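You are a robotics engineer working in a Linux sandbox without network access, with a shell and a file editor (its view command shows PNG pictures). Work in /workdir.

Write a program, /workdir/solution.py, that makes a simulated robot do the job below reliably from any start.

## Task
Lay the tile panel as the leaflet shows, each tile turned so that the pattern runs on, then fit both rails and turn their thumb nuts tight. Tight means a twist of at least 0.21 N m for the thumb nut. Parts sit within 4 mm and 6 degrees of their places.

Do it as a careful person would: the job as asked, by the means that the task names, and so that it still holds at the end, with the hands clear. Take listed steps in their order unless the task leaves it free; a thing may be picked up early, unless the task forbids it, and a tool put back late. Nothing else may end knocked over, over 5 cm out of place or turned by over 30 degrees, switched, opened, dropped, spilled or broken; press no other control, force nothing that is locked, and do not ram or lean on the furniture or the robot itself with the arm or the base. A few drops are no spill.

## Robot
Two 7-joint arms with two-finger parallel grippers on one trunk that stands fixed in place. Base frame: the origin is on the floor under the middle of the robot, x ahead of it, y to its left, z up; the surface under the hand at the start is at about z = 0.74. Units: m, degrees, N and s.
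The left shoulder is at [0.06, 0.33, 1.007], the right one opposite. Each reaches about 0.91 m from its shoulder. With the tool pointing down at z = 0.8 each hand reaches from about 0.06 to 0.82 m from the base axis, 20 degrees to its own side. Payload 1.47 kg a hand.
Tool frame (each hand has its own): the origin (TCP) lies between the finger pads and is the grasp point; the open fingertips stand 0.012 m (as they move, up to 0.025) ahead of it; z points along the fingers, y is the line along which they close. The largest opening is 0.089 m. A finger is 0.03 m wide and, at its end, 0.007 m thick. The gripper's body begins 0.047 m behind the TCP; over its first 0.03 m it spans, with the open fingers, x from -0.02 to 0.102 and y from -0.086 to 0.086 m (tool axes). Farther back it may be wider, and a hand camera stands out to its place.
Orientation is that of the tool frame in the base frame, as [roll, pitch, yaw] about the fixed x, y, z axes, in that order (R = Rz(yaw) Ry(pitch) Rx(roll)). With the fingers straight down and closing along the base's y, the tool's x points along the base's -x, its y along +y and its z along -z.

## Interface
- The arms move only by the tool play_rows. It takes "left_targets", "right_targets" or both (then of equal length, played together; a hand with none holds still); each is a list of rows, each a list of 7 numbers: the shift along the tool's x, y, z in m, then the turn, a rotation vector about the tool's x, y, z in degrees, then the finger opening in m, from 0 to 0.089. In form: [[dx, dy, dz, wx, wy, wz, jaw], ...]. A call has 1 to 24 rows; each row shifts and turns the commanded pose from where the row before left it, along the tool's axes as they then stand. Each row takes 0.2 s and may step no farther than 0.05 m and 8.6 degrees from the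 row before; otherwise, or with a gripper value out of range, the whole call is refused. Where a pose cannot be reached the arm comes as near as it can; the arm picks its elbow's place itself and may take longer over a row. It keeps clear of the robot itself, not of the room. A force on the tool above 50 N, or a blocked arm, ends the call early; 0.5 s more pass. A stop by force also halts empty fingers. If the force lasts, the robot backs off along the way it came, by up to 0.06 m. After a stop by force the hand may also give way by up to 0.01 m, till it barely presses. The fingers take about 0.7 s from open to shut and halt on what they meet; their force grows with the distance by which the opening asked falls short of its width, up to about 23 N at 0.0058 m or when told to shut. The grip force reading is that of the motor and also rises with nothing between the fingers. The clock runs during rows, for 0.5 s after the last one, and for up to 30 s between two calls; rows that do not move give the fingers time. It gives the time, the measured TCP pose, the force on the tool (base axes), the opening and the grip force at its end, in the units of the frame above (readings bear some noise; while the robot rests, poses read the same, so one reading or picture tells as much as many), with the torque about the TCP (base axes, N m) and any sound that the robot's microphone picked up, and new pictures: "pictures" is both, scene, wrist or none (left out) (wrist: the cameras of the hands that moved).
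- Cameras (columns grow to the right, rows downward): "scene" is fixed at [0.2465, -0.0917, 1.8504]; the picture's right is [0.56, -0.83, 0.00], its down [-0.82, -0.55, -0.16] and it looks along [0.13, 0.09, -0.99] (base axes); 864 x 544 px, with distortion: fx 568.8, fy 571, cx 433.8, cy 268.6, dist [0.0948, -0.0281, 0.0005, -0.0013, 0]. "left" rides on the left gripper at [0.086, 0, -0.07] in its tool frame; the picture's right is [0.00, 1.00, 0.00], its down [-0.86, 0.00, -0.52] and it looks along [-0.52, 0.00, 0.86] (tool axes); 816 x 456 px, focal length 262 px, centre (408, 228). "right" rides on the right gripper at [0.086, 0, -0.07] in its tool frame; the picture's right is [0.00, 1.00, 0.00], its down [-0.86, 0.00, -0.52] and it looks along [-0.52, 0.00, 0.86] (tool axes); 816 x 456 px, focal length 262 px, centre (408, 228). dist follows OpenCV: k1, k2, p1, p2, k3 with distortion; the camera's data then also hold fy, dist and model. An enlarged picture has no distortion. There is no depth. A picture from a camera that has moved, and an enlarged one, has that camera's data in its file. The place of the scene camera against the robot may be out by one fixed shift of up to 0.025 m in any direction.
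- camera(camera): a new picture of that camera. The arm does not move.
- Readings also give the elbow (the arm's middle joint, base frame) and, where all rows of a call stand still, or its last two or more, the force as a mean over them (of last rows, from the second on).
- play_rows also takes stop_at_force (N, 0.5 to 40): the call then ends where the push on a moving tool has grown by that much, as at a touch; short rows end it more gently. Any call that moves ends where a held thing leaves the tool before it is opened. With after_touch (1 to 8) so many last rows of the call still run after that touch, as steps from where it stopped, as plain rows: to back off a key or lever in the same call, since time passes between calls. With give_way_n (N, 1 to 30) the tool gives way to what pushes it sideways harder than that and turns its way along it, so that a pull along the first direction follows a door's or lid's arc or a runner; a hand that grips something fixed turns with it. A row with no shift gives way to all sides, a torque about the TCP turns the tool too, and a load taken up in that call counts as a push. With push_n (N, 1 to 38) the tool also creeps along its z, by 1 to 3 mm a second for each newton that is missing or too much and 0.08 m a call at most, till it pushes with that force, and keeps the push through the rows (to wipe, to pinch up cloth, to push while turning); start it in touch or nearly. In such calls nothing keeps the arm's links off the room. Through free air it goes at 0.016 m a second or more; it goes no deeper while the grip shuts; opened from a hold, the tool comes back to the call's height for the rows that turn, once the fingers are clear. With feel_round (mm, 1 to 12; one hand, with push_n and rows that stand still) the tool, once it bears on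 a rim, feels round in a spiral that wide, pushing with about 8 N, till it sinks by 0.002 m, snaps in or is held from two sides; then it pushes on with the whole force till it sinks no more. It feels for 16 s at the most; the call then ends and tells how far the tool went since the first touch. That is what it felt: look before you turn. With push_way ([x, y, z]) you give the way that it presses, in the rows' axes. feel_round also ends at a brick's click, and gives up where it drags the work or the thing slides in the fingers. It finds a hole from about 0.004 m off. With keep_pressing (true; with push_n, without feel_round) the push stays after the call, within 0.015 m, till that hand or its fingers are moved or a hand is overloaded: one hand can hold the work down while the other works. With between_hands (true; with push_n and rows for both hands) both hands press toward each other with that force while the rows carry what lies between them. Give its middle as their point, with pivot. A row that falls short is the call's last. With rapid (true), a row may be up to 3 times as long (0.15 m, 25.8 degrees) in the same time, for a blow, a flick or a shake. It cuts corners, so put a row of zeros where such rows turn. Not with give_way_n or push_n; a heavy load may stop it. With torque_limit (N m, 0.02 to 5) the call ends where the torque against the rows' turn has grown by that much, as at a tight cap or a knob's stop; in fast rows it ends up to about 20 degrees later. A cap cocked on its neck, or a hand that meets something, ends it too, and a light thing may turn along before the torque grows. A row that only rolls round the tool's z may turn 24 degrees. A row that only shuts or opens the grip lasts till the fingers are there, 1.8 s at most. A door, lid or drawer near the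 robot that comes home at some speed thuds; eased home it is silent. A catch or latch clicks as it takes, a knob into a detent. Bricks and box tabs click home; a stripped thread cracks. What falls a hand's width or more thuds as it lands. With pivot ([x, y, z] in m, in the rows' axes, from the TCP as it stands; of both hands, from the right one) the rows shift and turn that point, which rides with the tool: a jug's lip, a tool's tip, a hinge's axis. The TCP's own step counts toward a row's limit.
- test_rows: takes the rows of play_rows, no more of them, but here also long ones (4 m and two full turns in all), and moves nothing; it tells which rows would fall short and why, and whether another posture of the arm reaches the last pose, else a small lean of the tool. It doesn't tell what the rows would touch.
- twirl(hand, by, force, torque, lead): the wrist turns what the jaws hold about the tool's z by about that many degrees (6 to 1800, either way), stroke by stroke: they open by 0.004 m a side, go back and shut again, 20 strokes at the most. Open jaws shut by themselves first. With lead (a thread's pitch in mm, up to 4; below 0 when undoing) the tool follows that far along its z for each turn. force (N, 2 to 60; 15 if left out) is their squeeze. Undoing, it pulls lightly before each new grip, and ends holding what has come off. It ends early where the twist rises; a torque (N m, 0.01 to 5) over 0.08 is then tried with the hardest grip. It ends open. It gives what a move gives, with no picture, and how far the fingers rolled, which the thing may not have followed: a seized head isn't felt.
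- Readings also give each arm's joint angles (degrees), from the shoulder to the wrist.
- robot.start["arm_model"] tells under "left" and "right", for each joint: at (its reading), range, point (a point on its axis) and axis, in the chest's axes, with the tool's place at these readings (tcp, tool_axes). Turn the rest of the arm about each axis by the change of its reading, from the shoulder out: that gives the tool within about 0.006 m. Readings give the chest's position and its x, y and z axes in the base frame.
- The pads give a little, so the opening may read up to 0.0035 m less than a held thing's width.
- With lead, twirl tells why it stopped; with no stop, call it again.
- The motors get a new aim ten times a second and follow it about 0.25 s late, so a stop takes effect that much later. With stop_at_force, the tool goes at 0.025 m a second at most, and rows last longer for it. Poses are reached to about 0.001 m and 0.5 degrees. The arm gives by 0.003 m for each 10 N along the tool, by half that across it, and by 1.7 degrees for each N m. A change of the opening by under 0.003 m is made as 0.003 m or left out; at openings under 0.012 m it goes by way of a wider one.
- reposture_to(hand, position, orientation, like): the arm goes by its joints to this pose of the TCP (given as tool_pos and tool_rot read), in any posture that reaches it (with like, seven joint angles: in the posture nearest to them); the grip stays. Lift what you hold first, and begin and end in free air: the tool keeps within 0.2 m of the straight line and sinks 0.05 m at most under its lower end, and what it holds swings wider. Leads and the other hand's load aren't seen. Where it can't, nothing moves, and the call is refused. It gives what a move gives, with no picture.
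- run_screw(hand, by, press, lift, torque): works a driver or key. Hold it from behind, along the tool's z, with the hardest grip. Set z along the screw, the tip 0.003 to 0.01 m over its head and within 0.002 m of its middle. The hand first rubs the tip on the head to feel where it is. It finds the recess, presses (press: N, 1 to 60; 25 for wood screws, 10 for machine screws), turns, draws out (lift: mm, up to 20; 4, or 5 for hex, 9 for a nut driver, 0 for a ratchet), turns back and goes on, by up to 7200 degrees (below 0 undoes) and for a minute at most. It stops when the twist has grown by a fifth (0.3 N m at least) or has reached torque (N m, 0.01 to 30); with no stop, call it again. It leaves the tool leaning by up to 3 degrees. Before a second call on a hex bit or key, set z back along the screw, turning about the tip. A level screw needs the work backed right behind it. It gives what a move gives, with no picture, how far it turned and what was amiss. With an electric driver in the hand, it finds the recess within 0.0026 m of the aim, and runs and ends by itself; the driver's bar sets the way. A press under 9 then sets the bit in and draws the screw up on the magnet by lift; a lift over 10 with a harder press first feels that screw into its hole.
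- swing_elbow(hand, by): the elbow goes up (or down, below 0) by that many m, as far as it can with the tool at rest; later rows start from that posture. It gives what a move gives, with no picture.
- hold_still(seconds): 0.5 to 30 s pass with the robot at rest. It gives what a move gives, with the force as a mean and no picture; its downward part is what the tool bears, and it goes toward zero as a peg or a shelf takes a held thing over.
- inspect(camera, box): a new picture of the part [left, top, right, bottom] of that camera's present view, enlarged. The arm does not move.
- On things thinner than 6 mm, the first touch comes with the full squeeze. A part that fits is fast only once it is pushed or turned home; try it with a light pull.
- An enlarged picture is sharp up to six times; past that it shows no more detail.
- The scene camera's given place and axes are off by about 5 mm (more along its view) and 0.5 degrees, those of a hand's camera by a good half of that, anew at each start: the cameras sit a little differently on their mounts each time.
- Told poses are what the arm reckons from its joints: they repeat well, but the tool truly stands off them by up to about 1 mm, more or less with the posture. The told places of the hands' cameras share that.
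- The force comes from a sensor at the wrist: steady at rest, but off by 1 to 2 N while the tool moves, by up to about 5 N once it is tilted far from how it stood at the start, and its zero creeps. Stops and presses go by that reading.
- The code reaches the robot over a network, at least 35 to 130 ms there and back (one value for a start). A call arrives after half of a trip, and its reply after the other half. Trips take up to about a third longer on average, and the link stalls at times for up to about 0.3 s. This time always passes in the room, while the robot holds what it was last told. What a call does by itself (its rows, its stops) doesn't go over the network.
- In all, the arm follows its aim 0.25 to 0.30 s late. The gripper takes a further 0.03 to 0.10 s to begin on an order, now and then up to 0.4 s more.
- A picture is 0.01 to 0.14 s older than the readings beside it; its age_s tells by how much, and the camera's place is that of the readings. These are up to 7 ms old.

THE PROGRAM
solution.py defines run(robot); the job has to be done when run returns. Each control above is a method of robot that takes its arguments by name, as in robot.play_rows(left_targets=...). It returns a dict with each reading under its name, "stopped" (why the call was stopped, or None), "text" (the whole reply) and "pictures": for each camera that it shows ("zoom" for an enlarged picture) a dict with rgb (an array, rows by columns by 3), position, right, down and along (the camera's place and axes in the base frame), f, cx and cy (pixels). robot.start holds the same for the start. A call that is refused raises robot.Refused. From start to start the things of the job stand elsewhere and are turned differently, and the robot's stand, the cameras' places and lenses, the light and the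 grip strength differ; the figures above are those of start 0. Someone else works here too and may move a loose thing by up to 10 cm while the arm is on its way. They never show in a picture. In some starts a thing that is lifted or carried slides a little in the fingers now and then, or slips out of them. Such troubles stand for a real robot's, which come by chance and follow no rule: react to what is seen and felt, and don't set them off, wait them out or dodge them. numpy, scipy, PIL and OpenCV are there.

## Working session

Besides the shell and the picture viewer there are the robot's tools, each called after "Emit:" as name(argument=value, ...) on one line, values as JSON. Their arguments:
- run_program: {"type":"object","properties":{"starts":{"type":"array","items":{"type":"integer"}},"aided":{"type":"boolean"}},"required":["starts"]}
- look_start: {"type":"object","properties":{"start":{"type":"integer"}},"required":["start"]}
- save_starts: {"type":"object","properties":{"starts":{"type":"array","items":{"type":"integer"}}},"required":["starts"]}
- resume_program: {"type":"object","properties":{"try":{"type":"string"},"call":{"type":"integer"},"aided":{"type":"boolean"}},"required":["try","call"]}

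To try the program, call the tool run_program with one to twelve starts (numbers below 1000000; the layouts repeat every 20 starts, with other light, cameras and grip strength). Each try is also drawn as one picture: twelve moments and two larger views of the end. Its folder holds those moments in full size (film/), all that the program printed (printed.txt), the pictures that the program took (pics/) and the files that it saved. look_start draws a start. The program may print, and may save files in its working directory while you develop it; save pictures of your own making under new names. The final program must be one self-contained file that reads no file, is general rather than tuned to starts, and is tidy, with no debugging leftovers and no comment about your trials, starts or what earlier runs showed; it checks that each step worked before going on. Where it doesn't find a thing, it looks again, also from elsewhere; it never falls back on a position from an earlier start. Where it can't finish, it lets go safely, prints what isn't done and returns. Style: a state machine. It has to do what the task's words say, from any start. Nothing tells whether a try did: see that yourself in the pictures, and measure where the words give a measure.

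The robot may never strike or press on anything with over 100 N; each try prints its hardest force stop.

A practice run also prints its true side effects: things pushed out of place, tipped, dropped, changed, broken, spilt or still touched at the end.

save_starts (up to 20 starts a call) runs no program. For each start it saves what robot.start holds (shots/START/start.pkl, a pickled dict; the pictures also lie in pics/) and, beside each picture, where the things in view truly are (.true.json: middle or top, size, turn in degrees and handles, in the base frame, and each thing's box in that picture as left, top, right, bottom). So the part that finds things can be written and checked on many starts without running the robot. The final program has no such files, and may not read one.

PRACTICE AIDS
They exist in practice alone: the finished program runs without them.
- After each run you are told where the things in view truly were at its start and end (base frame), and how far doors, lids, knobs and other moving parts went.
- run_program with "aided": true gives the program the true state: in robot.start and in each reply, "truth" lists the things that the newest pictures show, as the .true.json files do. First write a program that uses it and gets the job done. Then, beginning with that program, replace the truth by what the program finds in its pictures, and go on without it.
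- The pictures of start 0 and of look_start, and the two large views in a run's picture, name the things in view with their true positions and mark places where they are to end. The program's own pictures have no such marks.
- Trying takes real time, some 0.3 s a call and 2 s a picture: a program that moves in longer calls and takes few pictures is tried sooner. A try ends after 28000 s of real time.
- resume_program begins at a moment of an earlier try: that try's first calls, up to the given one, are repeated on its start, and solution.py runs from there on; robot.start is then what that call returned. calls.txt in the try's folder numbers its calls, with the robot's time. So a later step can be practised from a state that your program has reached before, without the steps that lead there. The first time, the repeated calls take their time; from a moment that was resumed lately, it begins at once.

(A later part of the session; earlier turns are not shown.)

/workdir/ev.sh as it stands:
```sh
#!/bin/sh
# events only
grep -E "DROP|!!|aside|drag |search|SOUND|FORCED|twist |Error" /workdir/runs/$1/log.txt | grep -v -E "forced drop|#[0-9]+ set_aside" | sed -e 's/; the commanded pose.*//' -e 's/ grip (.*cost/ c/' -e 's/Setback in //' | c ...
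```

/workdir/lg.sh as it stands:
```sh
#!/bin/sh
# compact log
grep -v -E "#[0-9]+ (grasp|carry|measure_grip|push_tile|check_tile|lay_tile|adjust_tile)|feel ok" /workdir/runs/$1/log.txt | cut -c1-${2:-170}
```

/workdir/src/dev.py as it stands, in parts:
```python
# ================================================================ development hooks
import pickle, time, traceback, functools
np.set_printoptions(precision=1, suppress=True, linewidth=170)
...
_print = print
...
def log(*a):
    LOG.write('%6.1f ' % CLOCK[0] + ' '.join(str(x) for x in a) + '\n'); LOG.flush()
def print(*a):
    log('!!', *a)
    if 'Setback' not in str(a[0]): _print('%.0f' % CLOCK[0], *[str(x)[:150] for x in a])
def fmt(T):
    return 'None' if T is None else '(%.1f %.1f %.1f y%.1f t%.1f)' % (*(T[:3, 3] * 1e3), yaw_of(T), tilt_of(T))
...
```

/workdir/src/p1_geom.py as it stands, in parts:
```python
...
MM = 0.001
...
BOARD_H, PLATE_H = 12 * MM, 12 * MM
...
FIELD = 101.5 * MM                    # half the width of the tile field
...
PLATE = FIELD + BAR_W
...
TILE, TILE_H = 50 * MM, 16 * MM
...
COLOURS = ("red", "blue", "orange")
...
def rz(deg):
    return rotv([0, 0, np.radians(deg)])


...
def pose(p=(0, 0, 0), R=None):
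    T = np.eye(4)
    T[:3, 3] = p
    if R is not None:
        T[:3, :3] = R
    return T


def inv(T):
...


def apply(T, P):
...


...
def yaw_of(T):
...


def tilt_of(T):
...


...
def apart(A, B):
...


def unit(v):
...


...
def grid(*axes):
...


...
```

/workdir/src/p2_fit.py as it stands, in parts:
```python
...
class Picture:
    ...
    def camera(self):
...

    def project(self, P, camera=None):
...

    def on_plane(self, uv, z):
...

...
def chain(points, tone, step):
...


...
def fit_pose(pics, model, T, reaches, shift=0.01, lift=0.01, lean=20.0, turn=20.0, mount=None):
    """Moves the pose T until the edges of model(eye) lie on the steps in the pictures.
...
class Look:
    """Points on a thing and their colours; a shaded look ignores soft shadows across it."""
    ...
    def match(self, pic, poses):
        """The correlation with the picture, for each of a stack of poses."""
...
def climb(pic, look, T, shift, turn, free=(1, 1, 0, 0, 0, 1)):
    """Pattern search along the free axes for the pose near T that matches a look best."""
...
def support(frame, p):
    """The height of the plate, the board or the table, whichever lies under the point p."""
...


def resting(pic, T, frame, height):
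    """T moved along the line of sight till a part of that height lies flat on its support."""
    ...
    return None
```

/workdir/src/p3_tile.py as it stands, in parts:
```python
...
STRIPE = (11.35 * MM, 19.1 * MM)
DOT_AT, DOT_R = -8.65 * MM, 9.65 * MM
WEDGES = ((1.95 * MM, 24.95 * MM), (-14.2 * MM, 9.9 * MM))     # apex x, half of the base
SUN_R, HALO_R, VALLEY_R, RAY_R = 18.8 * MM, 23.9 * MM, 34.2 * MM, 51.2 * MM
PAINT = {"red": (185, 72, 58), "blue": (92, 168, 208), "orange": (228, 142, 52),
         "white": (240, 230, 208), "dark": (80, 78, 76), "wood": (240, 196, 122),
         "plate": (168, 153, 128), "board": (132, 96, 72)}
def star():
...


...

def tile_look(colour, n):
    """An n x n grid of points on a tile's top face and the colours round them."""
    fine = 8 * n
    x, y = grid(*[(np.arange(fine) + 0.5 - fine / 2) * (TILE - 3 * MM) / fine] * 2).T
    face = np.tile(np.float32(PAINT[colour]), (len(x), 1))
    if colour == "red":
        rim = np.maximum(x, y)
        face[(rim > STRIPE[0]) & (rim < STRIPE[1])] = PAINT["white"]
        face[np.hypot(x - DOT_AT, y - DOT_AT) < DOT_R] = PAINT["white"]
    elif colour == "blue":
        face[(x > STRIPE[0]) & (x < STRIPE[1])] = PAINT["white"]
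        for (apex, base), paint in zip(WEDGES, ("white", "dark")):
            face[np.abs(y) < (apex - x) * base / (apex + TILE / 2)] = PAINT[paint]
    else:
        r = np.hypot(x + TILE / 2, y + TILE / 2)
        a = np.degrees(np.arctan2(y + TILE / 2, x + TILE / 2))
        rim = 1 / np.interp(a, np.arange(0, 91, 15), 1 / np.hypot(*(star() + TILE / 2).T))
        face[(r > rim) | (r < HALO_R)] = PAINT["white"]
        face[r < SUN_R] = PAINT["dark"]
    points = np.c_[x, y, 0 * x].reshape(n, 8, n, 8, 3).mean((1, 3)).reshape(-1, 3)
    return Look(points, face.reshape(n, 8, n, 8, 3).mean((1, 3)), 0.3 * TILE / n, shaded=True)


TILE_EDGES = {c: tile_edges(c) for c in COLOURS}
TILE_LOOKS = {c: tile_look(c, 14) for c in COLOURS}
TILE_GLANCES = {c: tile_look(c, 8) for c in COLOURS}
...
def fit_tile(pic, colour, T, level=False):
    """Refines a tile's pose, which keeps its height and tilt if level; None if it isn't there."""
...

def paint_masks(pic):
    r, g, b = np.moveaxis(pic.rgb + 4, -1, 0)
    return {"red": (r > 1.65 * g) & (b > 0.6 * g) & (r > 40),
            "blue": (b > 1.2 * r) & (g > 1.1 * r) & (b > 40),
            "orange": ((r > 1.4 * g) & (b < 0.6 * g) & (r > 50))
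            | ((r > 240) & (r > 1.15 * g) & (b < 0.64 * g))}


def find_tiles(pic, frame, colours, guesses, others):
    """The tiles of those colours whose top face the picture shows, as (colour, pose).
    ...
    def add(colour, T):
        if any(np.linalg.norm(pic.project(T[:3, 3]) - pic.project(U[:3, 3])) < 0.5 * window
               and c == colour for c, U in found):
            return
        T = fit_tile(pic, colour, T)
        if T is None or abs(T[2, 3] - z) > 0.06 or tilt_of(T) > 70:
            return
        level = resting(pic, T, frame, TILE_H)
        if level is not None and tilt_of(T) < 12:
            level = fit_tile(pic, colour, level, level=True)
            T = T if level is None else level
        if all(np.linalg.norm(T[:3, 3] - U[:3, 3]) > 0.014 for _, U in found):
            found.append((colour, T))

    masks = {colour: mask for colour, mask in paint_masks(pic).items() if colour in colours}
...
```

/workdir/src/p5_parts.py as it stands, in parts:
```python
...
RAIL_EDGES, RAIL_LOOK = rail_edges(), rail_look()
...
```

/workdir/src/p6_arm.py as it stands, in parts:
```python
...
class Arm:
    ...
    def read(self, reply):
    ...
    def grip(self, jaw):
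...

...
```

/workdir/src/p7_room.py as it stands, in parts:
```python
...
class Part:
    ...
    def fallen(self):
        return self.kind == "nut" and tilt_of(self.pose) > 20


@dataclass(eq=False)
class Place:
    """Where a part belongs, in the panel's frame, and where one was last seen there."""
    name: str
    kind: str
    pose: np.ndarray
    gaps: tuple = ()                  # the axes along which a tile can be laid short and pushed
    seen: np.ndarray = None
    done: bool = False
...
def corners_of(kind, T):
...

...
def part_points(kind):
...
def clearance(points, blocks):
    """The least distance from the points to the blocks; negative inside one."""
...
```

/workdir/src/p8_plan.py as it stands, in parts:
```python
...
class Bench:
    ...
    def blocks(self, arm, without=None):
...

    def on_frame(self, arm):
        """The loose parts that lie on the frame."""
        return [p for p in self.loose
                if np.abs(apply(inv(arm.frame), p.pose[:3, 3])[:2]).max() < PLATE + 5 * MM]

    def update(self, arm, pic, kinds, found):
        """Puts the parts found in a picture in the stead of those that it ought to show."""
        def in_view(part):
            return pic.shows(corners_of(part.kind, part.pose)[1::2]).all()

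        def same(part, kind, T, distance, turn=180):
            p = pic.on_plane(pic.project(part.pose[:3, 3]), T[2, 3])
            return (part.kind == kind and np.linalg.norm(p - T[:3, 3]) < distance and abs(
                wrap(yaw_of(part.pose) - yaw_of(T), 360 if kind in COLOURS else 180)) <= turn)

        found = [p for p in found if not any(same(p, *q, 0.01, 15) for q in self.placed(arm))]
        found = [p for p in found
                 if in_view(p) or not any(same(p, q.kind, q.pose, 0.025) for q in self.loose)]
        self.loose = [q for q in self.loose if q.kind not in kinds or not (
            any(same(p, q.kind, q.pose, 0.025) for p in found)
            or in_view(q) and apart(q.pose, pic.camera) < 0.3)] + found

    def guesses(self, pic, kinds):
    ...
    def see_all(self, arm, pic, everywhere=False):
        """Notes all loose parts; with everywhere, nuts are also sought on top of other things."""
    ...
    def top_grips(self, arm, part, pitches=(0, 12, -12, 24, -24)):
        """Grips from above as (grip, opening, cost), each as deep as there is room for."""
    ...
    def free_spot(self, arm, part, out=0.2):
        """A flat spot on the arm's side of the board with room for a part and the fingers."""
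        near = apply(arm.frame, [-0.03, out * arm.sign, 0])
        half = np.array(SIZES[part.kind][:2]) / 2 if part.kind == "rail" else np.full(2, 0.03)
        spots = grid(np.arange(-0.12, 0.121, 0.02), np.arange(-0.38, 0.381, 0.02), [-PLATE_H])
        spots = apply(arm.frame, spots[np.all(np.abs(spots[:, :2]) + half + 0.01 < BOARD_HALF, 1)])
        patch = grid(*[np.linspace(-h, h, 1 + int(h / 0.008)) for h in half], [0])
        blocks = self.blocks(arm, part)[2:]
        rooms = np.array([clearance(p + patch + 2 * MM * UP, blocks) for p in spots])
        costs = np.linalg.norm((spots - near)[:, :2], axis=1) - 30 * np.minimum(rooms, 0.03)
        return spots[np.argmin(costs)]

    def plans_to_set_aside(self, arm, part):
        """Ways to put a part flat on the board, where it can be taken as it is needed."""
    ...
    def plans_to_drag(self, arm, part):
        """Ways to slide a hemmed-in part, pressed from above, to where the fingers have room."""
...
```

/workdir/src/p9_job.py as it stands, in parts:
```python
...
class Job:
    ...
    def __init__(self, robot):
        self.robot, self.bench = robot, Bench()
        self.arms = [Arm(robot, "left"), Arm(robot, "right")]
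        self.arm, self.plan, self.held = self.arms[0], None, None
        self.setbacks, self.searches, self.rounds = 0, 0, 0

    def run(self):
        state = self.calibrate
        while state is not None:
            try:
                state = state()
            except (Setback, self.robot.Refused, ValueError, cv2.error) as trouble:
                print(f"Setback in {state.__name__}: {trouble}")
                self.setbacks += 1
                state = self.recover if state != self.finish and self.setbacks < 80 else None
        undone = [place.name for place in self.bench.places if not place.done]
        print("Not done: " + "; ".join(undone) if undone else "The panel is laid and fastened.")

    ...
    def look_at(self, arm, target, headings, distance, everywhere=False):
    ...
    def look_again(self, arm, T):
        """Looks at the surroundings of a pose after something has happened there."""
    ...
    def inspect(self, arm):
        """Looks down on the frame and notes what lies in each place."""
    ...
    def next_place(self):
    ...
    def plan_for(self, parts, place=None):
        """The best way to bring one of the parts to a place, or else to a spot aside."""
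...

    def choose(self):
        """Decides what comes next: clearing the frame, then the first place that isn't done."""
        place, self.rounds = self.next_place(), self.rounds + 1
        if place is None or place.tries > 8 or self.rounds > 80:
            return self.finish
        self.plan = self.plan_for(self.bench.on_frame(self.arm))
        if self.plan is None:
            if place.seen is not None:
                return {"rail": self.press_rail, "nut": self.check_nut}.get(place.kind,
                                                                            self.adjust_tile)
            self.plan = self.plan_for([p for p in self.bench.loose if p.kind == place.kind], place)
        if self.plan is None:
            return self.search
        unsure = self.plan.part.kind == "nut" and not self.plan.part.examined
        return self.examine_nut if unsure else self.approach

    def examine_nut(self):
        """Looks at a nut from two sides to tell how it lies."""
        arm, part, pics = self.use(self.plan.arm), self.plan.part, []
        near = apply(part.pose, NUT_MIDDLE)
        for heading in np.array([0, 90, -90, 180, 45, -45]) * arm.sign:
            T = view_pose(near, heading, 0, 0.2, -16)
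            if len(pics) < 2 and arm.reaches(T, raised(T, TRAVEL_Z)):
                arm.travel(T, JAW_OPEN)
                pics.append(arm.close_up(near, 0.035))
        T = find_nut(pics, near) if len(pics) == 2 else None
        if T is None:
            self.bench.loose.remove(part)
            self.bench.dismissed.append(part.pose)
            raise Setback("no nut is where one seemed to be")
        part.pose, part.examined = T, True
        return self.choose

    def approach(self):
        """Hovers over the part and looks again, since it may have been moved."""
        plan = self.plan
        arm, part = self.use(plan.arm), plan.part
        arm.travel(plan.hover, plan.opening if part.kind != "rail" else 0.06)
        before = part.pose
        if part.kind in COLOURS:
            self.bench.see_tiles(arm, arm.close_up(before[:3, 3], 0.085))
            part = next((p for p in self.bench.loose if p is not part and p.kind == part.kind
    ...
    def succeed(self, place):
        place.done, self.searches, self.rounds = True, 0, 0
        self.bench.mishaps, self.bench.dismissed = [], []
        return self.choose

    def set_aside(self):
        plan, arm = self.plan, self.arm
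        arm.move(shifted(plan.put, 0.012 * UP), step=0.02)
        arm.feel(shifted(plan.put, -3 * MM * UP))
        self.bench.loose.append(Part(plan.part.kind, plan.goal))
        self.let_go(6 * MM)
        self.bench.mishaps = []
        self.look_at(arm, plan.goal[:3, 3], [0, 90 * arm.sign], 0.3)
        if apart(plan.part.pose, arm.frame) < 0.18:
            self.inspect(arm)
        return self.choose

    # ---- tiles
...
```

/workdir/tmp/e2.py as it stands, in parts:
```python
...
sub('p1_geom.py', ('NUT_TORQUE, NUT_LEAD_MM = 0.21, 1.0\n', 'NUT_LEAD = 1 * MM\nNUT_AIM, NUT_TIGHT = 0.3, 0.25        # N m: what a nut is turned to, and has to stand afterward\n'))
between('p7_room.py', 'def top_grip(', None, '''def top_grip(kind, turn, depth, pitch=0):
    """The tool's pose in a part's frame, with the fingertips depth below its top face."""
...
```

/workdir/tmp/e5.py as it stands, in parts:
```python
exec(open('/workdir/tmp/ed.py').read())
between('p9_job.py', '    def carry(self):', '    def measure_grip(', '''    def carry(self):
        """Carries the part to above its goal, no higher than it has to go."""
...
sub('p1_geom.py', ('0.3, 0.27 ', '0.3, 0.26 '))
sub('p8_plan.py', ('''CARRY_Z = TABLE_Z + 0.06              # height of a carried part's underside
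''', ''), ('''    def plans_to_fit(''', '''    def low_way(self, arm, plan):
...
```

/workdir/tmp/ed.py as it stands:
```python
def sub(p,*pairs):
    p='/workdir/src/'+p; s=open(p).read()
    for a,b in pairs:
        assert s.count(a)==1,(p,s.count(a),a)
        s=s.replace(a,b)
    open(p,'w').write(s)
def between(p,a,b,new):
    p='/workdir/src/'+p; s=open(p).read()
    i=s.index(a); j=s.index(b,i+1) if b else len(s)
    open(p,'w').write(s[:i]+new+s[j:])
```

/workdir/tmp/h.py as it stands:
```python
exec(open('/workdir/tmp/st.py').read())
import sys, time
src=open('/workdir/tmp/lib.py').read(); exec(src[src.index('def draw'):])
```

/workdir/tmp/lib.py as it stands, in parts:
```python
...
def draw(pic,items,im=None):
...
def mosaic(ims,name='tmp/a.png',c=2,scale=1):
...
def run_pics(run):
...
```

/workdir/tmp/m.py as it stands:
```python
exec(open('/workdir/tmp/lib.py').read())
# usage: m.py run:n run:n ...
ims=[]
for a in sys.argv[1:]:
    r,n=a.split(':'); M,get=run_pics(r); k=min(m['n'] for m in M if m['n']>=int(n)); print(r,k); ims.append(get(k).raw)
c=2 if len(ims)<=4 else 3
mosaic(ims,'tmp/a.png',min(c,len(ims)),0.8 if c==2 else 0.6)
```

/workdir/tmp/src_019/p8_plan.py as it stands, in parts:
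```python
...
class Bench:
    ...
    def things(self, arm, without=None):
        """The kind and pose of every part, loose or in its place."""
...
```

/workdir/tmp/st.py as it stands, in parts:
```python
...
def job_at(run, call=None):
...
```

View /workdir/tmp/a.png

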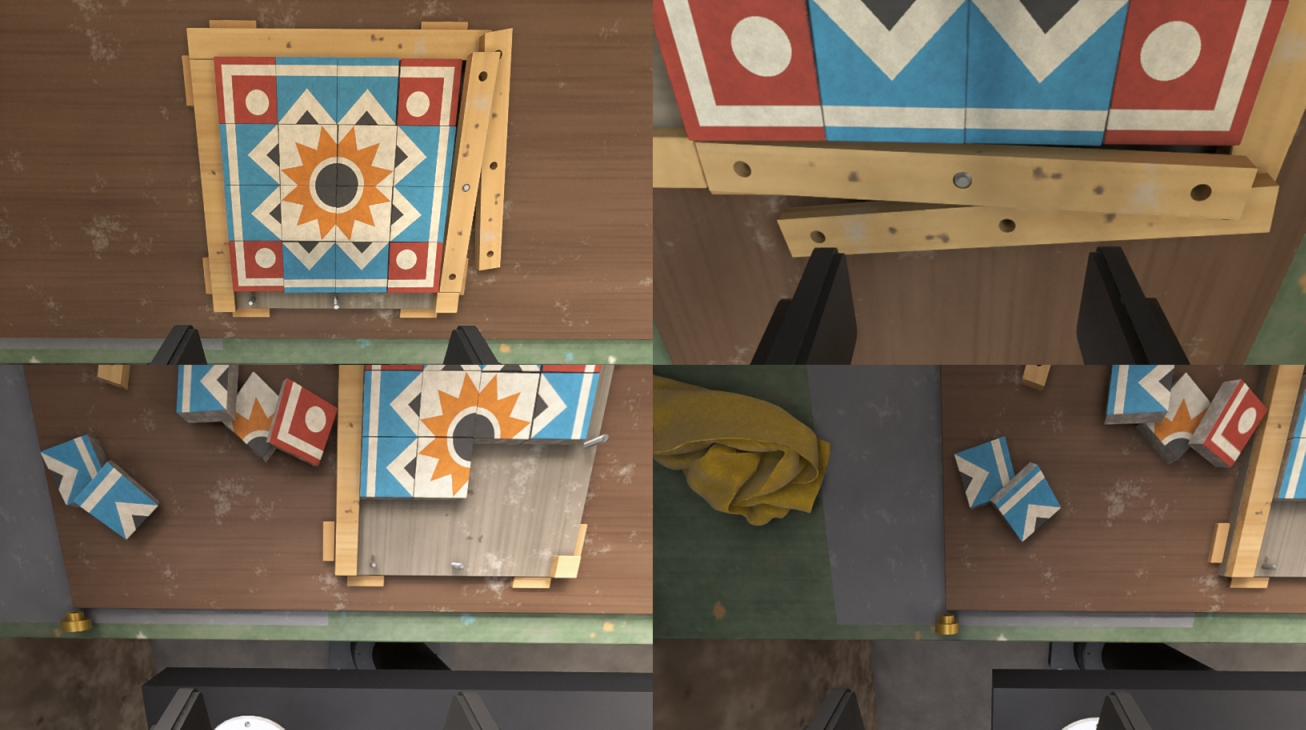

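```bash
cd /workdir && ./lg.sh 021_start43 | awk '$1>210 && $1<560' | grep -E "DROP|!!|plan|panel|HIT" | sed -e 's/ grip (.*cost/ c/' | cut -c1-130; for s in 40 41 42 44 45 46 47; do echo == $s; ./ev.sh 021_start$s | awk '$1<1240' | grep -v -E "search|DROP (red|blue|orange)|Type|Not done" | head -8; done
```

```text
 214.0 DROP blue at (24.5 55.7 42.0 y-15.8 t0.3)
 215.0 !! Setback in carry: forced drop
 221.4   panel  loose 18
 221.4 plan left blue (343.5 555.3 762.2 y57.3 t15.5) -> the blue tile in row 1, column 2 c 11.0 gap 0
 246.0 DROP blue at (-50.1 342.1 41.8 y42.4 t10.9)
 247.0 !! Setback in carry: forced drop
 255.2 plan left blue (539.2 291.3 767.5 y-98.7 t0.0) -> the blue tile in row 1, column 2 c 12.3 gap 1
 289.1    feel HIT off [0.1 0.3 1.1] F [-0.6  0.4  0.6]
 305.1   panel 1:0.4,0.2,-0.0 loose 17
 305.1 plan right blue (388.0 -183.2 767.6 y177.9 t0.0) -> the blue tile in row 1, column 3 c 12.4 gap 0
 351.4    feel HIT off [ 0.9 -0.4  0.9] F [ 0.1 -1.2 -0.2]
 368.4   panel 2:0.2,0.7,0.1 loose 16
 368.4 plan right red (307.9 -106.9 767.6 y103.0 t0.0) -> the red tile in row 1, column 4 c 11.7 gap 0
 410.4    feel HIT off [ 0.4 -0.5  1.2] F [-0.6  0.1  0.1]
 426.3   panel 3:-0.0,-0.8,-0.3 loose 15
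 426.3 plan left blue (513.9 557.7 755.5 y-119.9 t0.0) -> the blue tile in row 2, column 1 c 11.2 gap 0
 468.2    feel HIT off [ 1.2  0.4 22.2] F [-0.2  0.2 -0.4]
 468.2 !! Setback in lay_tile: the tile came down on something
 476.7    feel HIT off [ 0.3 -0.1 23.3] F [-0.6  0.3  0.9]
 487.6   panel 3:-0.1,-0.7,-0.2 loose 15
 490.5   panel 3:-0.1,-0.7,-0.2 loose 15
 490.5 plan left blue (369.8 319.4 767.5 y89.9 t0.0) -> the blue tile in row 2, column 1 c 9.2 gap 0
 518.4    feel HIT off [ 0.8 -0.5 22. ] F [-0.6 -0.2 -0.6]
 518.4 !! Setback in lay_tile: the tile came down on something
 530.2    feel HIT off [ 0.4  0.  23.3] F [-0.6 -0.3  0.9]
 541.3   panel 3:-0.1,-0.7,-0.4 loose 15
 544.4   panel 3:-0.1,-0.7,-0.3 loose 15
 544.4 plan left blue (453.0 152.6 773.9 y-8.4 t11.2) -> drag (432.3 164.6 773.9 y-8.4 t11.2) c 43.7 gap None
 556.4 plan left blue (450.0 151.7 784.4 y-9.7 t18.4) -> aside (468.9 339.6 767.5 y90.0 t0.0) c 8.3 gap None
== 40
 130.2 !! carry: the left arm did not arrive: stopped in row 4 (left hand): the held thing left the tool
 316.0 plan right red (579.3 -80.3 780.0 y-80.4 t0.0) -> aside (409.1 -200.5 768.0 y0.0 t0.0) c 9.5 gap None
 367.5 plan right red (560.6 -93.3 780.0 y-75.0 t0.0) -> aside (409.1 -200.5 768.0 y0.0 t0.0) c 9.3 gap None
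 408.0 !! carry: the right arm did not arrive: stopped in row 8 (right hand): the held thing left the tool
 883.5 plan left blue (449.0 68.8 792.9 y-114.5 t0.6) -> aside (488.0 200.3 767.6 y0.0 t0.0) c 10.2 gap None
 953.5 plan right blue (488.1 -195.4 767.6 y-0.3 t0.0) -> aside (489.1 -240.4 768.0 y0.0 t0.0) c 8.9 gap None
1139.7 DROP rail at (15.5 136.0 36.0 y102.4 t0.3)
1147.4 !! lace, before)] * place.done
== 41
 435.0 plan left blue (545.7 188.1 784.9 y94.5 t13.4) -> aside (487.0 400.6 767.4 y0.0 t0.0) c 11.0 gap None
 677.6 !! carry: the right arm did not arrive: stopped in row 7 (right hand): the held thing left the tool
1149.3 DROP rail at (20.4 -140.1 43.4 y15.2 t0.2)
1230.6 !! press_rail: the rail does not lie flat on its posts
1234.5 plan right rail (528.5 -12.5 783.8 y0.8 t5.7) -> drag (549.3 -24.6 783.8 y0.8 t5.7) c 40.7 gap None
== 42
 328.7 plan right blue (485.9 56.8 787.7 y48.7 t0.5) -> aside (468.6 -330.0 767.3 y0.0 t0.0) c 10.3 gap None
 704.8 plan right blue (486.2 -141.7 779.3 y-76.3 t0.0) -> aside (488.5 -250.0 767.3 y0.0 t0.0) c 12.5 gap None
 801.6 plan left red (444.6 60.1 789.0 y178.4 t0.2) -> aside (467.7 150.8 766.7 y0.0 t0.0) c 9.2 gap None
 932.7 !! carry: the left arm did not arrive: stopped in row 4 (left hand): the held thing left the tool
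1057.2 DROP rail at (72.0 -207.1 30.5 y52.6 t0.2)
1083.3 DROP rail at (8.6 -123.8 42.8 y164.8 t0.1)
1152.8 DROP rail at (-52.3 68.7 37.8 y90.5 t0.2)
1161.8 !! lace, before)] * place.done
== 44
 359.4 plan right orange (493.9 -1.5 778.8 y36.7 t0.0) -> aside (359.4 -230.1 766.8 y0.0 t0.0) c 12.4 gap None
 372.3 !! carry: the right arm did not arrive: stopped in row 4 (right hand): the held thing left the tool
 385.2 plan right orange (478.7 -29.1 778.8 y31.3 t0.0) -> aside (359.4 -230.1 766.8 y0.0 t0.0) c 8.3 gap None
 686.8 plan right blue (435.7 -35.0 778.8 y-79.9 t0.0) -> aside (438.9 -149.5 766.8 y0.0 t0.0) c 11.5 gap None
 742.2 !! lay_tile: the tile came down on something
1168.2 DROP rail at (-38.4 85.6 37.5 y89.8 t0.3)
1176.0 !! lace, before)] * place.done
== 45
 202.4 !! carry: the left arm did not arrive: stopped in row 7 (left hand): the held thing left the tool
 376.8 !! lay_tile: the tile came down on something
 396.1 plan left blue (539.1 148.5 786.7 y-70.8 t20.6) -> aside (408.7 331.1 766.7 y0.0 t0.0) c 9.3 gap None
 481.1 !! carry: the right arm did not arrive: stopped in row 20 (right hand): the held thing left the tool
 488.9 plan left orange (514.0 12.5 780.6 y10.3 t18.9) -> aside (408.7 331.1 766.7 y0.0 t0.0) c 12.8 gap None
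 499.6 plan left orange (514.6 13.1 778.7 y10.5 t0.0) -> aside (408.7 331.1 766.7 y0.0 t0.0) c 9.0 gap None
 542.6 !! carry: the left arm did not arrive: stopped in row 5 (left hand): the held thing left the tool
 576.1 plan left orange (511.4 114.4 786.0 y1.4 t25.3) -> aside (408.7 331.1 766.7 y0.0 t0.0) c 8.7 gap None
== 46
 272.5 plan right blue (522.8 -42.9 780.0 y-7.4 t0.0) -> aside (358.9 -199.9 768.0 y0.0 t0.0) c 8.7 gap None
 323.9 plan right blue (472.2 -83.6 780.0 y1.0 t0.0) -> aside (358.9 -199.9 768.0 y90.0 t0.0) c 8.1 gap None
 491.1 !! carry: the right arm did not arrive: stopped in row 7 (right hand): the held thing left the tool
 507.7 !! approach: the part is no longer where it was
 608.1 !! carry: the right arm did not arrive: stopped in row 13 (right hand): the held thing left the tool
 616.1 plan right blue (451.1 -101.7 780.0 y-118.5 t0.0) -> aside (439.1 -279.8 768.0 y0.0 t0.0) c 8.4 gap None
 631.0 !! set_aside: the right arm did not arrive: stopped in row 3 (right hand): the held thing left the tool
 948.3 !! carry: the left arm did not arrive: stopped in row 6 (left hand): the held thing left the tool
== 47
 404.5 plan right orange (438.1 -92.4 779.1 y-96.4 t0.0) -> aside (367.9 -249.7 767.1 y0.0 t0.0) c 10.1 gap None
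 518.3 plan right blue (421.6 -141.7 773.7 y-84.8 t12.6) -> aside (367.9 -249.7 767.1 y180.0 t0.0) c 17.0 gap None
 523.5 plan right blue (421.1 -133.2 784.7 y-83.5 t31.0) -> aside (367.9 -249.7 767.1 y0.0 t0.0) c 12.4 gap None
 928.4 !! approach: it found no way there; nothing moved
 933.0 !! approach: it found no way there; nothing moved
 937.7 !! approach: it found no way there; nothing moved
 942.3 plan left red (252.3 -230.4 763.4 y-2.9 t24.0) -> aside (387.0 150.2 767.5 y180.0 t0.0) c 24.1 gap None
1032.5 DROP rail at (86.1 -209.6 30.9 y43.6 t0.3)
```

```bash
cd /workdir && for a in "43 221" "44 742" "45 376"; do set -- $a; grep -E "DROP|inspect|came down|plan " runs/021_start$1/log.txt | awk -v t=$2 '$1>t-48 && $1<t+25' | cut -c1-110; echo; done
```

```text
 194.1 #128 inspect left
 198.4 plan left blue (323.6 277.9 767.5 y-78.5 t0.0) -> the blue tile in row 1, column 2 grip (0.0 0.0 11.1 y
 214.0 DROP blue at (24.5 55.7 42.0 y-15.8 t0.3)
 217.8 #144 inspect left
 221.4 plan left blue (343.5 555.3 762.2 y57.3 t15.5) -> the blue tile in row 1, column 2 grip (0.0 0.0 11.1 y

 701.5 DROP blue at (-41.8 -127.0 36.8 y-51.2 t0.3)
 712.7 #459 inspect right
 716.6 plan left blue (512.1 487.1 762.3 y-10.5 t15.6) -> the blue tile in row 3, column 4 grip (0.0 0.0 11.1 
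 742.2 !! Setback in lay_tile: the tile came down on something
 762.3 #487 inspect left
 766.3 #490 inspect left

 330.3 #211 inspect right
 335.3 plan left blue (508.7 422.3 766.7 y-94.2 t0.0) -> the blue tile in row 2, column 1 grip (0.0 0.0 11.1 y
 376.8 !! Setback in lay_tile: the tile came down on something
 392.6 #241 inspect left
 396.1 plan left blue (539.1 148.5 786.7 y-70.8 t20.6) -> aside (408.7 331.1 766.7 y0.0 t0.0) grip (0.0 0.0 11
```

```bash
cd /workdir && python tmp/m.py 021_start43:144 021_start44:459 021_start45:211 021_start45:241;  grep -E "DROP" runs/021_start45/log.txt | head -3; grep -A12 "^ 742.2 !!" runs/021_start44/log.txt | cut -c1-150
```

```text
021_start43 147
021_start44 459
021_start45 215
021_start45 241
 227.2 DROP blue at (9.1 102.5 43.4 y-71.6 t0.2)
 568.4 DROP orange at (-13.8 65.8 45.9 y1.2 t0.1)
 961.2 DROP red at (-57.2 166.8 37.8 y169.7 t0.3)
 742.2 !! Setback in lay_tile: the tile came down on something
 742.2 #476 recover left
 743.5 #477 put_down left
 754.9    feel HIT off [-1.  -0.4 22.7] F [0.3 0.1 0.5]
 762.3 #487 inspect left
 766.3   panel  loose 9
 766.3 #490 inspect left
 769.2   panel  loose 9
 769.2 plan left blue (437.1 251.2 766.5 y89.8 t0.0) -> the blue tile in row 3, column 4 grip (0.0 0.0 11.1 y180.0 t0.0) open 66 cost 19.1 gap 0
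 769.2 #493 approach left
 776.1   seen (436.5 251.8 766.5 y89.7 t0.0) truth-est [ 1.5 -1.8  1.5] open 66
 776.1 #497 grasp left
 779.5    feel ok off [ 0.4 -0.1 -0.4] F [ 0.  -0.3  0. ]
```

View /workdir/tmp/a.png

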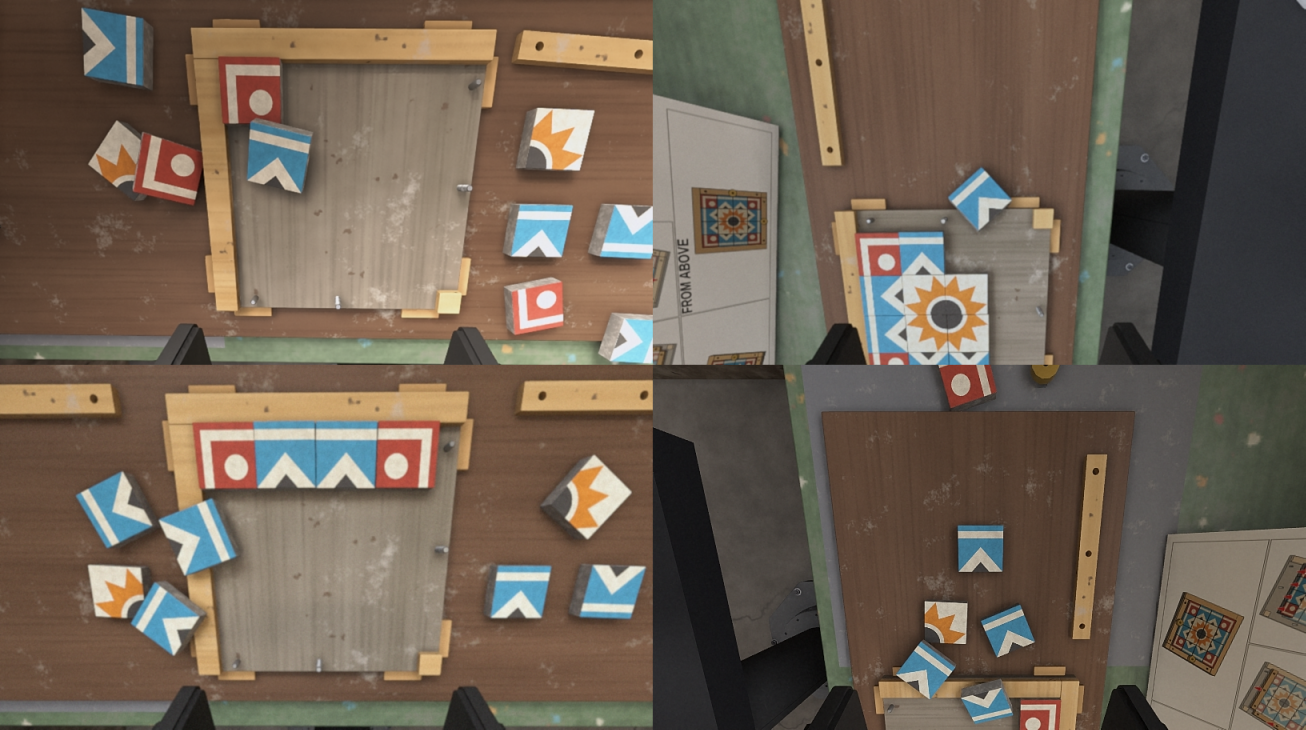

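```bash
cd /workdir && cat > tmp/c7.py <<'E'
exec(open('tmp/h.py').read())
for run,n in (('021_start43',147),('021_start45',215)):
    M,get=run_pics(run); p=get(n); F=p.m['frame']
    j=job_at(run,n)
    print(run,[(q.kind,fmt(inv(F)@q.pose)) for q in j.bench.on_frame(j.arm)])
    print('  found',[(c,fmt(inv(F)@T)) for c,T in find_tiles(p,F,COLOURS,[],[]) if apart(T,F)<0.15])
    print('  truth',[(t['name'][7:10],np.round(apply(inv(F),t['centre'])*1e3),t['tilt']) for t in p.m['truth'] if np.linalg.norm(np.array(t['centre'][:2])-F[:2,3])<0.15])
    for q in j.bench.on_frame(j.arm):
        print('  grips',len(list(j.bench.top_grips(j.arm,q))), 'drags', len(list(j.bench.plans_to_drag(j.arm,q))), clearance(apply(q.pose,part_points(q.kind)),j.bench.blocks(j.arm,q)))
E
python tmp/c7.py
```

```text
021_start43 [('blue', '(23.1 56.0 7.1 y-10.7 t15.3)')]
  found [('red', '(75.9 75.9 16.0 y-0.4 t0.0)'), ('blue', '(23.1 56.0 7.1 y-10.7 t15.3)')]
  truth [('red', array([76., 77.,  8.]), 0), ('blu', array([25., 53., 16.]), 21)]
  grips 0 drags 0 -0.016940264350526715
021_start45 [('blue', '(10.3 108.4 10.5 y-71.1 t34.9)')]
  found [('red', '(76.1 -75.4 16.0 y-90.3 t0.0)'), ('red', '(76.0 76.4 16.0 y0.2 t0.0)'), ('blue', '(10.3 108.4 10.5 y-71.1 t34.9)'), ('blue', '(76.4 26.1 16.0 y0.2 t0.0)'), ('blue', '(76.0 -24.7 16.0 y-0.5 t0.0)')]
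  truth [('blu', array([77., 26.,  9.]), 0), ('red', array([ 76., -75.,   9.]), 0), ('blu', array([ 76., -25.,   9.]), 0), ('red', array([76., 76.,  9.]), 0), ('blu', array([ 10., 103.,  19.]), 0)]
  grips 0 drags 0 -0.021521546413815054
```

```bash
cd /workdir && cat > tmp/c8.py <<'E'
exec(open('tmp/h.py').read())
for run,n,xy in (('021_start43',147,(23,56)),('021_start45',215,(10,108))):
    M,get=run_pics(run); p=get(n); F=p.m['frame']
    T=[T for c,T in find_tiles(p,F,COLOURS,[],[]) if apart(inv(F)@T,pose([xy[0]*MM,xy[1]*MM,0]))<0.01][0]
    for z in (None,4,16,28,40):
        U=T if z is None else pose(p.on_plane(p.project(T[:3,3]),F[2,3]+z*MM),rz(yaw_of(T)))
        U1,m1=climb(p,TILE_LOOKS['blue'],U,2*MM,6,(1,)*6)
        out=[]
        for reps in (1,2,3):
            U1,ag,_=fit_pose([p],lambda e:TILE_EDGES['blue'],U1,np.array([2.5,1.5,1,.7])*MM,lift=0.02)
            out.append('%s a%.2f m%.3f'%(fmt(inv(F)@U1),ag,TILE_LOOKS['blue'].match(p,U1[None])[0]))
        print(z,'%.3f'%m1,out[0],out[2])
E
python tmp/c8.py
```

```text
None 0.989 (23.1 55.9 8.0 y-10.4 t16.5) a1.00 m0.989 (23.1 55.9 8.0 y-10.4 t16.6) a1.00 m0.989
4 0.988 (23.2 56.1 6.6 y-10.6 t16.0) a0.98 m0.989 (23.1 55.9 7.9 y-10.4 t16.5) a1.00 m0.989
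16 0.988 (23.0 55.7 9.7 y-10.3 t16.9) a1.00 m0.990 (23.1 55.9 8.2 y-10.4 t16.7) a1.00 m0.989
28 0.981 (22.7 55.2 13.1 y-10.0 t17.8) a0.98 m0.990 (23.1 55.9 8.3 y-10.4 t16.7) a1.00 m0.989
40 0.961 (22.0 54.1 21.3 y-9.7 t19.5) a0.90 m0.988 (23.0 55.8 8.7 y-10.3 t16.9) a1.00 m0.989
None 0.988 (10.4 108.0 11.7 y-71.1 t35.7) a0.98 m0.989 (10.4 107.8 12.2 y-71.0 t35.9) a0.99 m0.989
4 0.988 (10.4 108.3 11.0 y-71.1 t35.4) a0.98 m0.989 (10.4 107.8 12.1 y-71.0 t35.9) a0.99 m0.989
16 0.988 (9.9 103.0 25.2 y-70.9 t0.8) a1.00 m0.990 (9.9 102.5 26.6 y-70.9 t1.0) a1.00 m0.990
28 0.990 (9.8 102.3 27.1 y-70.9 t1.1) a1.00 m0.990 (9.9 102.5 26.6 y-70.9 t1.0) a1.00 m0.990
40 0.988 (9.8 101.5 29.3 y-71.0 t1.8) a1.00 m0.990 (9.9 102.5 26.7 y-70.9 t1.1) a1.00 m0.990
```

```bash
cd /workdir && python - <<'E'
exec(open('tmp/ed.py').read())
sub('p3_tile.py',("""def tile_look(colour, n):""","""def tile_outline(colour):
    \"\"\"The stretches of a tile's border at which its main paint meets whatever lies beyond.\"\"\"
    h, paint = TILE / 2, "white" if colour == "orange" else colour
    edges = chain([(h, -h), (h, h), (-h, h), (-h, -h), (h, -h)],
                  unit(np.subtract(PAINT[paint], PAINT["plate" if colour == "red" else "dark"])),
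                  2.2 * MM)
    inside = tile_face(colour, *(0.94 * edges[:, :2]).T)
    return edges[np.all(inside == PAINT[paint], 1)]


def tile_look(colour, n):"""))
between('p3_tile.py','def tile_look','TILE_EDGES =','''def tile_look(colour, n):
    """An n x n grid of points on a tile's top face and the colours round them."""
    x, y = grid(*[(np.arange(8 * n) + 0.5 - 4 * n) * (TILE - 3 * MM) / (8 * n)] * 2).T
    points, colours = (values.reshape(n, 8, n, 8, 3).mean((1, 3)).reshape(-1, 3)
                       for values in (np.c_[x, y, 0 * x], tile_face(colour, x, y)))
    return Look(points, colours, 0.3 * TILE / n, shaded=True)


''')
sub('p3_tile.py',("def tile_outline(colour):",'''def tile_face(colour, x, y):
    """The colours at points of a tile's top face."""
    face = np.tile(np.float32(PAINT[colour]), (len(x), 1))
    if colour == "red":
        rim = np.maximum(x, y)
        face[(rim > STRIPE[0]) & (rim < STRIPE[1])] = PAINT["white"]
        face[np.hypot(x - DOT_AT, y - DOT_AT) < DOT_R] = PAINT["white"]
    elif colour == "blue":
        face[(x > STRIPE[0]) & (x < STRIPE[1])] = PAINT["white"]
        for (apex, base), paint in zip(WEDGES, ("white", "dark")):
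            face[np.abs(y) < (apex - x) * base / (apex + TILE / 2)] = PAINT[paint]
    else:
        r = np.hypot(x + TILE / 2, y + TILE / 2)
        a = np.degrees(np.arctan2(y + TILE / 2, x + TILE / 2))
        rim = 1 / np.interp(a, np.arange(0, 91, 15), 1 / np.hypot(*(star() + TILE / 2).T))
        face[(r > rim) | (r < HALO_R)] = PAINT["white"]
        face[r < SUN_R] = PAINT["dark"]
    return face


def tile_outline(colour):'''),
("TILE_LOOKS = ","TILE_OUTLINED = {c: np.vstack([TILE_EDGES[c], tile_outline(c)]) for c in COLOURS}\nTILE_LOOKS = "),
("def paint_masks(pic):",'''def settle_tilt(pic, frame, colour, T):
    """A small face looks much the same tilted to either side of the line of sight.

    Of the two poses, this gives the one that suits the tile's outline and its support better.
    """
    sight = unit(T[:3, 3] - pic.camera[:3, 3])
    mirrored = pose(T[:3, 3], (np.eye(3) - 2 * np.outer(sight, sight)) @ T[:3, :3] * [1, 1, -1])
    results = []
    for U in (T, mirrored):
        U, agree, _ = fit_pose([pic], lambda eye: TILE_OUTLINED[colour], U,
                               np.array([2.5, 2, 1.5, 1, 0.7]) * MM, lift=0.02)
        sunk = max(support(frame, p) - p[2] for p in corners_of(colour, U))
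        results.append((agree - 10 * max(0, sunk - 3 * MM), U))
    return max(results, key=lambda result: result[0])[1]


def paint_masks(pic):'''),
("""        if T is None or abs(T[2, 3] - z) > 0.06 or tilt_of(T) > 70:
            return
        level = resting(pic, T, frame, TILE_H)
        if level is not None and tilt_of(T) < 12:
            level = fit_tile(pic, colour, level, level=True)
            T = T if level is None else level
        if all(np.linalg.norm(T[:3, 3] - U[:3, 3]) > 0.014 for _, U in found):
            found.append((colour, T))
""","""        if T is None:
            return
        level = lying_flat(colour, T)
        if level is None:
            T = settle_tilt(pic, frame, colour, T)
            level = lying_flat(colour, T)
        T = T if level is None else level
        if abs(T[2, 3] - z) < 0.06 and tilt_of(T) < 70 and all(
                np.linalg.norm(T[:3, 3] - U[:3, 3]) > 0.014 for _, U in found):
            found.append((colour, T))

    def lying_flat(colour, T):
        level = resting(pic, T, frame, TILE_H) if tilt_of(T) < 12 else None
        return None if level is None else fit_tile(pic, colour, level, level=True)
"""))
E
cat > tmp/c9.py <<'E'
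exec(open('tmp/h.py').read())
_st=settle_tilt
def err(c,T,truth):
    m=apply(T,[0,0,-TILE_H/2]); ts=[t for t in truth if c in t['name']]
    if not ts: return None
    t=min(ts,key=lambda t:np.linalg.norm(np.array(t['centre'])-m)); d=(m-t['centre'])*1e3
    return np.linalg.norm(d[:2]),d[2],tilt_of(T)-t['tilt'],t['tilt']
R=[]
for run in sys.argv[1:]:
    M,get=run_pics(run)
    for m in [m for m in M if m['frame'] is not None and m['truth'] and m['tool'][2,3]>0.82][::2]:
        p=get(m['n']); F=m['frame']; calls=[]
        def settle_tilt(pic,frame,c,T):
            U=_st(pic,frame,c,T); calls.append((c,T,U)); return U
        found=find_tiles(p,F,COLOURS,[],[])
        for c,T in found:
            for c2,A,B in calls:
                if B is T and (a:=err(c,A,m['truth'])): R.append((run,m['n'],c,a,err(c,B,m['truth']),apart(T,p.camera),np.abs(apply(inv(F),T[:3,3])[:2]).max()))
pickle.dump(R,open('tmp/R.pkl','wb'))
R=[r for r in R if r[3][0]<15]
for k,n in ((3,'old'),(4,'new')):
    e=np.abs([r[k][:3] for r in R]); print(n,len(e),'median',np.median(e,0),'p90',np.percentile(e,90,0),'bad',((e[:,1]>6)|(e[:,2]>6)).sum())
for r in R:
    if abs(r[4][1])>6 or abs(r[4][2])>6: print(r[:3],np.array(r[3]),np.array(r[4]),'%.2f %.2f'%r[5:])
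E
python tmp/c9.py 021_start43 021_start45 021_start41 021_start44 | head -40
```

```text
old 160 median [1.3 2.  0.4] p90 [4.2 6.1 4.1] bad 26
new 160 median [1.1 1.7 0.4] p90 [2.  3.1 1. ] bad 5
('021_start43', 165, 'red') [ 14.4 -10.2  -0.1  33. ] [ 14.4 -10.1  -0.1  33. ] 0.10 0.14
('021_start41', 290, 'red') [ 1.2 -2.3 -1.  29. ] [  5.3   3.  -16.2  29. ] 0.11 0.15
('021_start41', 1006, 'blue') [ 1.8 -2.3 15.1  0. ] [ 2.2 -5.8 13.6  0. ] 0.05 0.07
('021_start41', 1542, 'blue') [ 2.9 -4.1 18.1  0. ] [ 3.4 -7.2 17.1  0. ] 0.07 0.07
('021_start41', 1598, 'blue') [ 1.8 -4.5 12.6  0. ] [ 2.1 -5.3 13.7  0. ] 0.05 0.07
```

```bash
cd /workdir && python - <<'E'
exec(open('tmp/ed.py').read())
between('p8_plan.py','    def on_frame','    def update','''    def in_the_way(self, arm):
        """The loose parts that reach into the frame, and tiles that lie on other things."""
        def reaches_in(part):
            x, y, z = apply(inv(arm.frame) @ part.pose, part_points(part.kind)).T
            return np.any((np.minimum(x, y) > -PLATE - 0.016) & (np.maximum(x, y) < FIELD + 5 * MM)
                          & (z > MM))

        return [p for p in self.loose if reaches_in(p) or p.perched(arm.frame)]

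''')
sub('p7_room.py',("""        return self.kind == "nut" and tilt_of(self.pose) > 20
""","""        return self.kind == "nut" and tilt_of(self.pose) > 20

    @property
    def leaning(self):
        return self.kind != "nut" and tilt_of(self.pose) > 4

    def perched(self, frame):
        \"\"\"Whether this is a tile that stands higher than the board alone would hold it.\"\"\"
        top = corners_of(self.kind, self.pose)[:, 2].max()
        return self.kind in COLOURS and top > frame[2, 3] - PLATE_H + TILE_H + 8 * MM
"""))
sub('p8_plan.py',("""        self.loose = [q for q in self.loose if q.kind not in kinds or not (
            any(same(p, q.kind, q.pose, 0.025) for p in found)
            or in_view(q) and apart(q.pose, pic.camera) < 0.3)] + found
""","""        self.loose = [q for q in self.loose if q.kind not in kinds or not gone(q)] + found
"""),
("""        found = [p for p in found if not any(same(p, *q, 0.01, 15)""","""        def gone(part):
            covered = any(p.perched(arm.frame) and apart(p.pose, part.pose) < 0.07
                          and p.pose[2, 3] > part.pose[2, 3] for p in found)
            return (any(same(p, part.kind, part.pose, 0.025) for p in found)
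                    or in_view(part) and apart(part.pose, pic.camera) < 0.3 and not covered)

        found = [p for p in found if not any(same(p, *q, 0.01, 15)"""),
("""        costs = np.linalg.norm((spots - near)[:, :2], axis=1) - 30 * np.minimum(rooms, 0.03)
""","""        costs = np.linalg.norm((spots - near)[:, :2], axis=1) - 30 * np.minimum(rooms, 0.03)
        if part.leaning or part.perched(arm.frame):     # it may hide what it rests on
            costs += 0.3 * (np.linalg.norm((spots - part.pose[:3, 3])[:, :2], axis=1) < 0.11)
"""))
between('p9_job.py','    def choose','    def examine_nut','''    def choose(self):
        """Decides what comes next: clearing the way, then the first place that isn't done."""
        bench, place = self.bench, self.next_place()
        self.rounds += 1
        if place is None or place.tries > 8 or self.rounds > 80:
            return self.finish
        blocking = bench.in_the_way(self.arm)
        wanted = [p for p in bench.loose if p.kind == place.kind and place.seen is None]
        usable = len(blocking) == 1 and blocking[0] in wanted
        self.plan = self.plan_for(blocking, place if usable else None)
        if self.plan is None and blocking and self.peeks < 2:
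            return self.peek
        if self.plan is None and place.seen is not None:
            return {"rail": self.press_rail, "nut": self.check_nut}.get(place.kind,
                                                                        self.adjust_tile)
        self.plan = self.plan or self.plan_for(wanted, place)
        if self.plan is None and self.searches >= 8:
            self.plan = self.plan_for([p for p in bench.loose if p.leaning])
        if self.plan is None:
            return self.search
        unsure = self.plan.part.kind == "nut" and not self.plan.part.examined
        return self.examine_nut if unsure else self.approach

    def peek(self):
        """Takes a closer look at a part that is in the way and seems to offer no grip."""
        part = self.bench.in_the_way(self.arm)[0]
        arm = self.arms[int(part.pose[1, 3] < 0)]
        headings = [90 * arm.sign, 0, -90 * arm.sign][self.peeks:]
        self.peeks += 1
        self.look_at(arm, part.pose[:3, 3], headings, 0.24)
        return self.choose

''')
sub('p9_job.py',("self.setbacks, self.searches, self.rounds = 0, 0, 0","self.setbacks, self.searches, self.peeks, self.rounds = 0, 0, 0, 0"),
("place.done, self.searches, self.rounds = True, 0, 0","place.done, self.searches, self.peeks, self.rounds = True, 0, 0, 0"),
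("""        if apart(plan.part.pose, arm.frame) < 0.18:
            self.inspect(arm)
        return self.choose
""","""        self.look_again(arm, plan.part.pose)
        return self.choose
"""),
("except (Setback, self.robot.Refused, ValueError, cv2.error) as trouble:","except Exception as trouble:"))
sub('dev.py',("def print(*a):\n    log('!!', *a)\n","def print(*a):\n    log('!!', *a)\n    if sys.exc_info()[0] not in (None, Setback) and 'Refused' not in str(sys.exc_info()[0]): log(traceback.format_exc()); _print('BUG', a[0][:100])\n"),
("import pickle, time,","import sys, pickle, time,"))
E
./build.sh
cat > tmp/c10.py <<'E'
exec(open('tmp/h.py').read())
ims=[]
for run,t in (('021_start40',None),('021_start42',None),('021_start44',None),('021_start45',None),('021_start46',None),('021_start47',None)):
    M,get=run_pics(run); m=M[-1]; p=get(m['n']); F=m['frame']; j=job_at(run)
    arm=j.arms[m['side']=='right']; j.bench.loose=[q for q in j.bench.loose if q.kind!='rail' or apart(q.pose,F)>0.2]
    j.bench.see_all(arm,p)
    R=[q for q in j.bench.loose if q.kind=='rail']
    print(run,[(q.kind,fmt(inv(F)@q.pose)) for q in j.bench.in_the_way(arm)], len(R))
    ims.append(draw(p,[(q.pose,RAIL_EDGES,(0,255,0)) for q in R]))
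mosaic(ims,'tmp/a.png',3,0.62)
E
python tmp/c10.py
```

```text
2171 solution.py
021_start40 [('rail', '(14.1 138.0 17.8 y101.8 t11.3)')] 2
021_start42 [('rail', '(-52.2 67.5 26.1 y90.6 t0.2)')] 2
021_start44 [] 1
021_start45 [('rail', '(45.3 -174.2 0.8 y27.0 t2.9)'), ('rail', '(23.3 -44.7 26.5 y47.3 t0.1)')] 3
021_start46 [('rail', '(20.3 -141.1 10.6 y11.7 t6.9)'), ('rail', '(30.0 -23.1 26.6 y61.5 t0.1)')] 3
021_start47 [] 0
```

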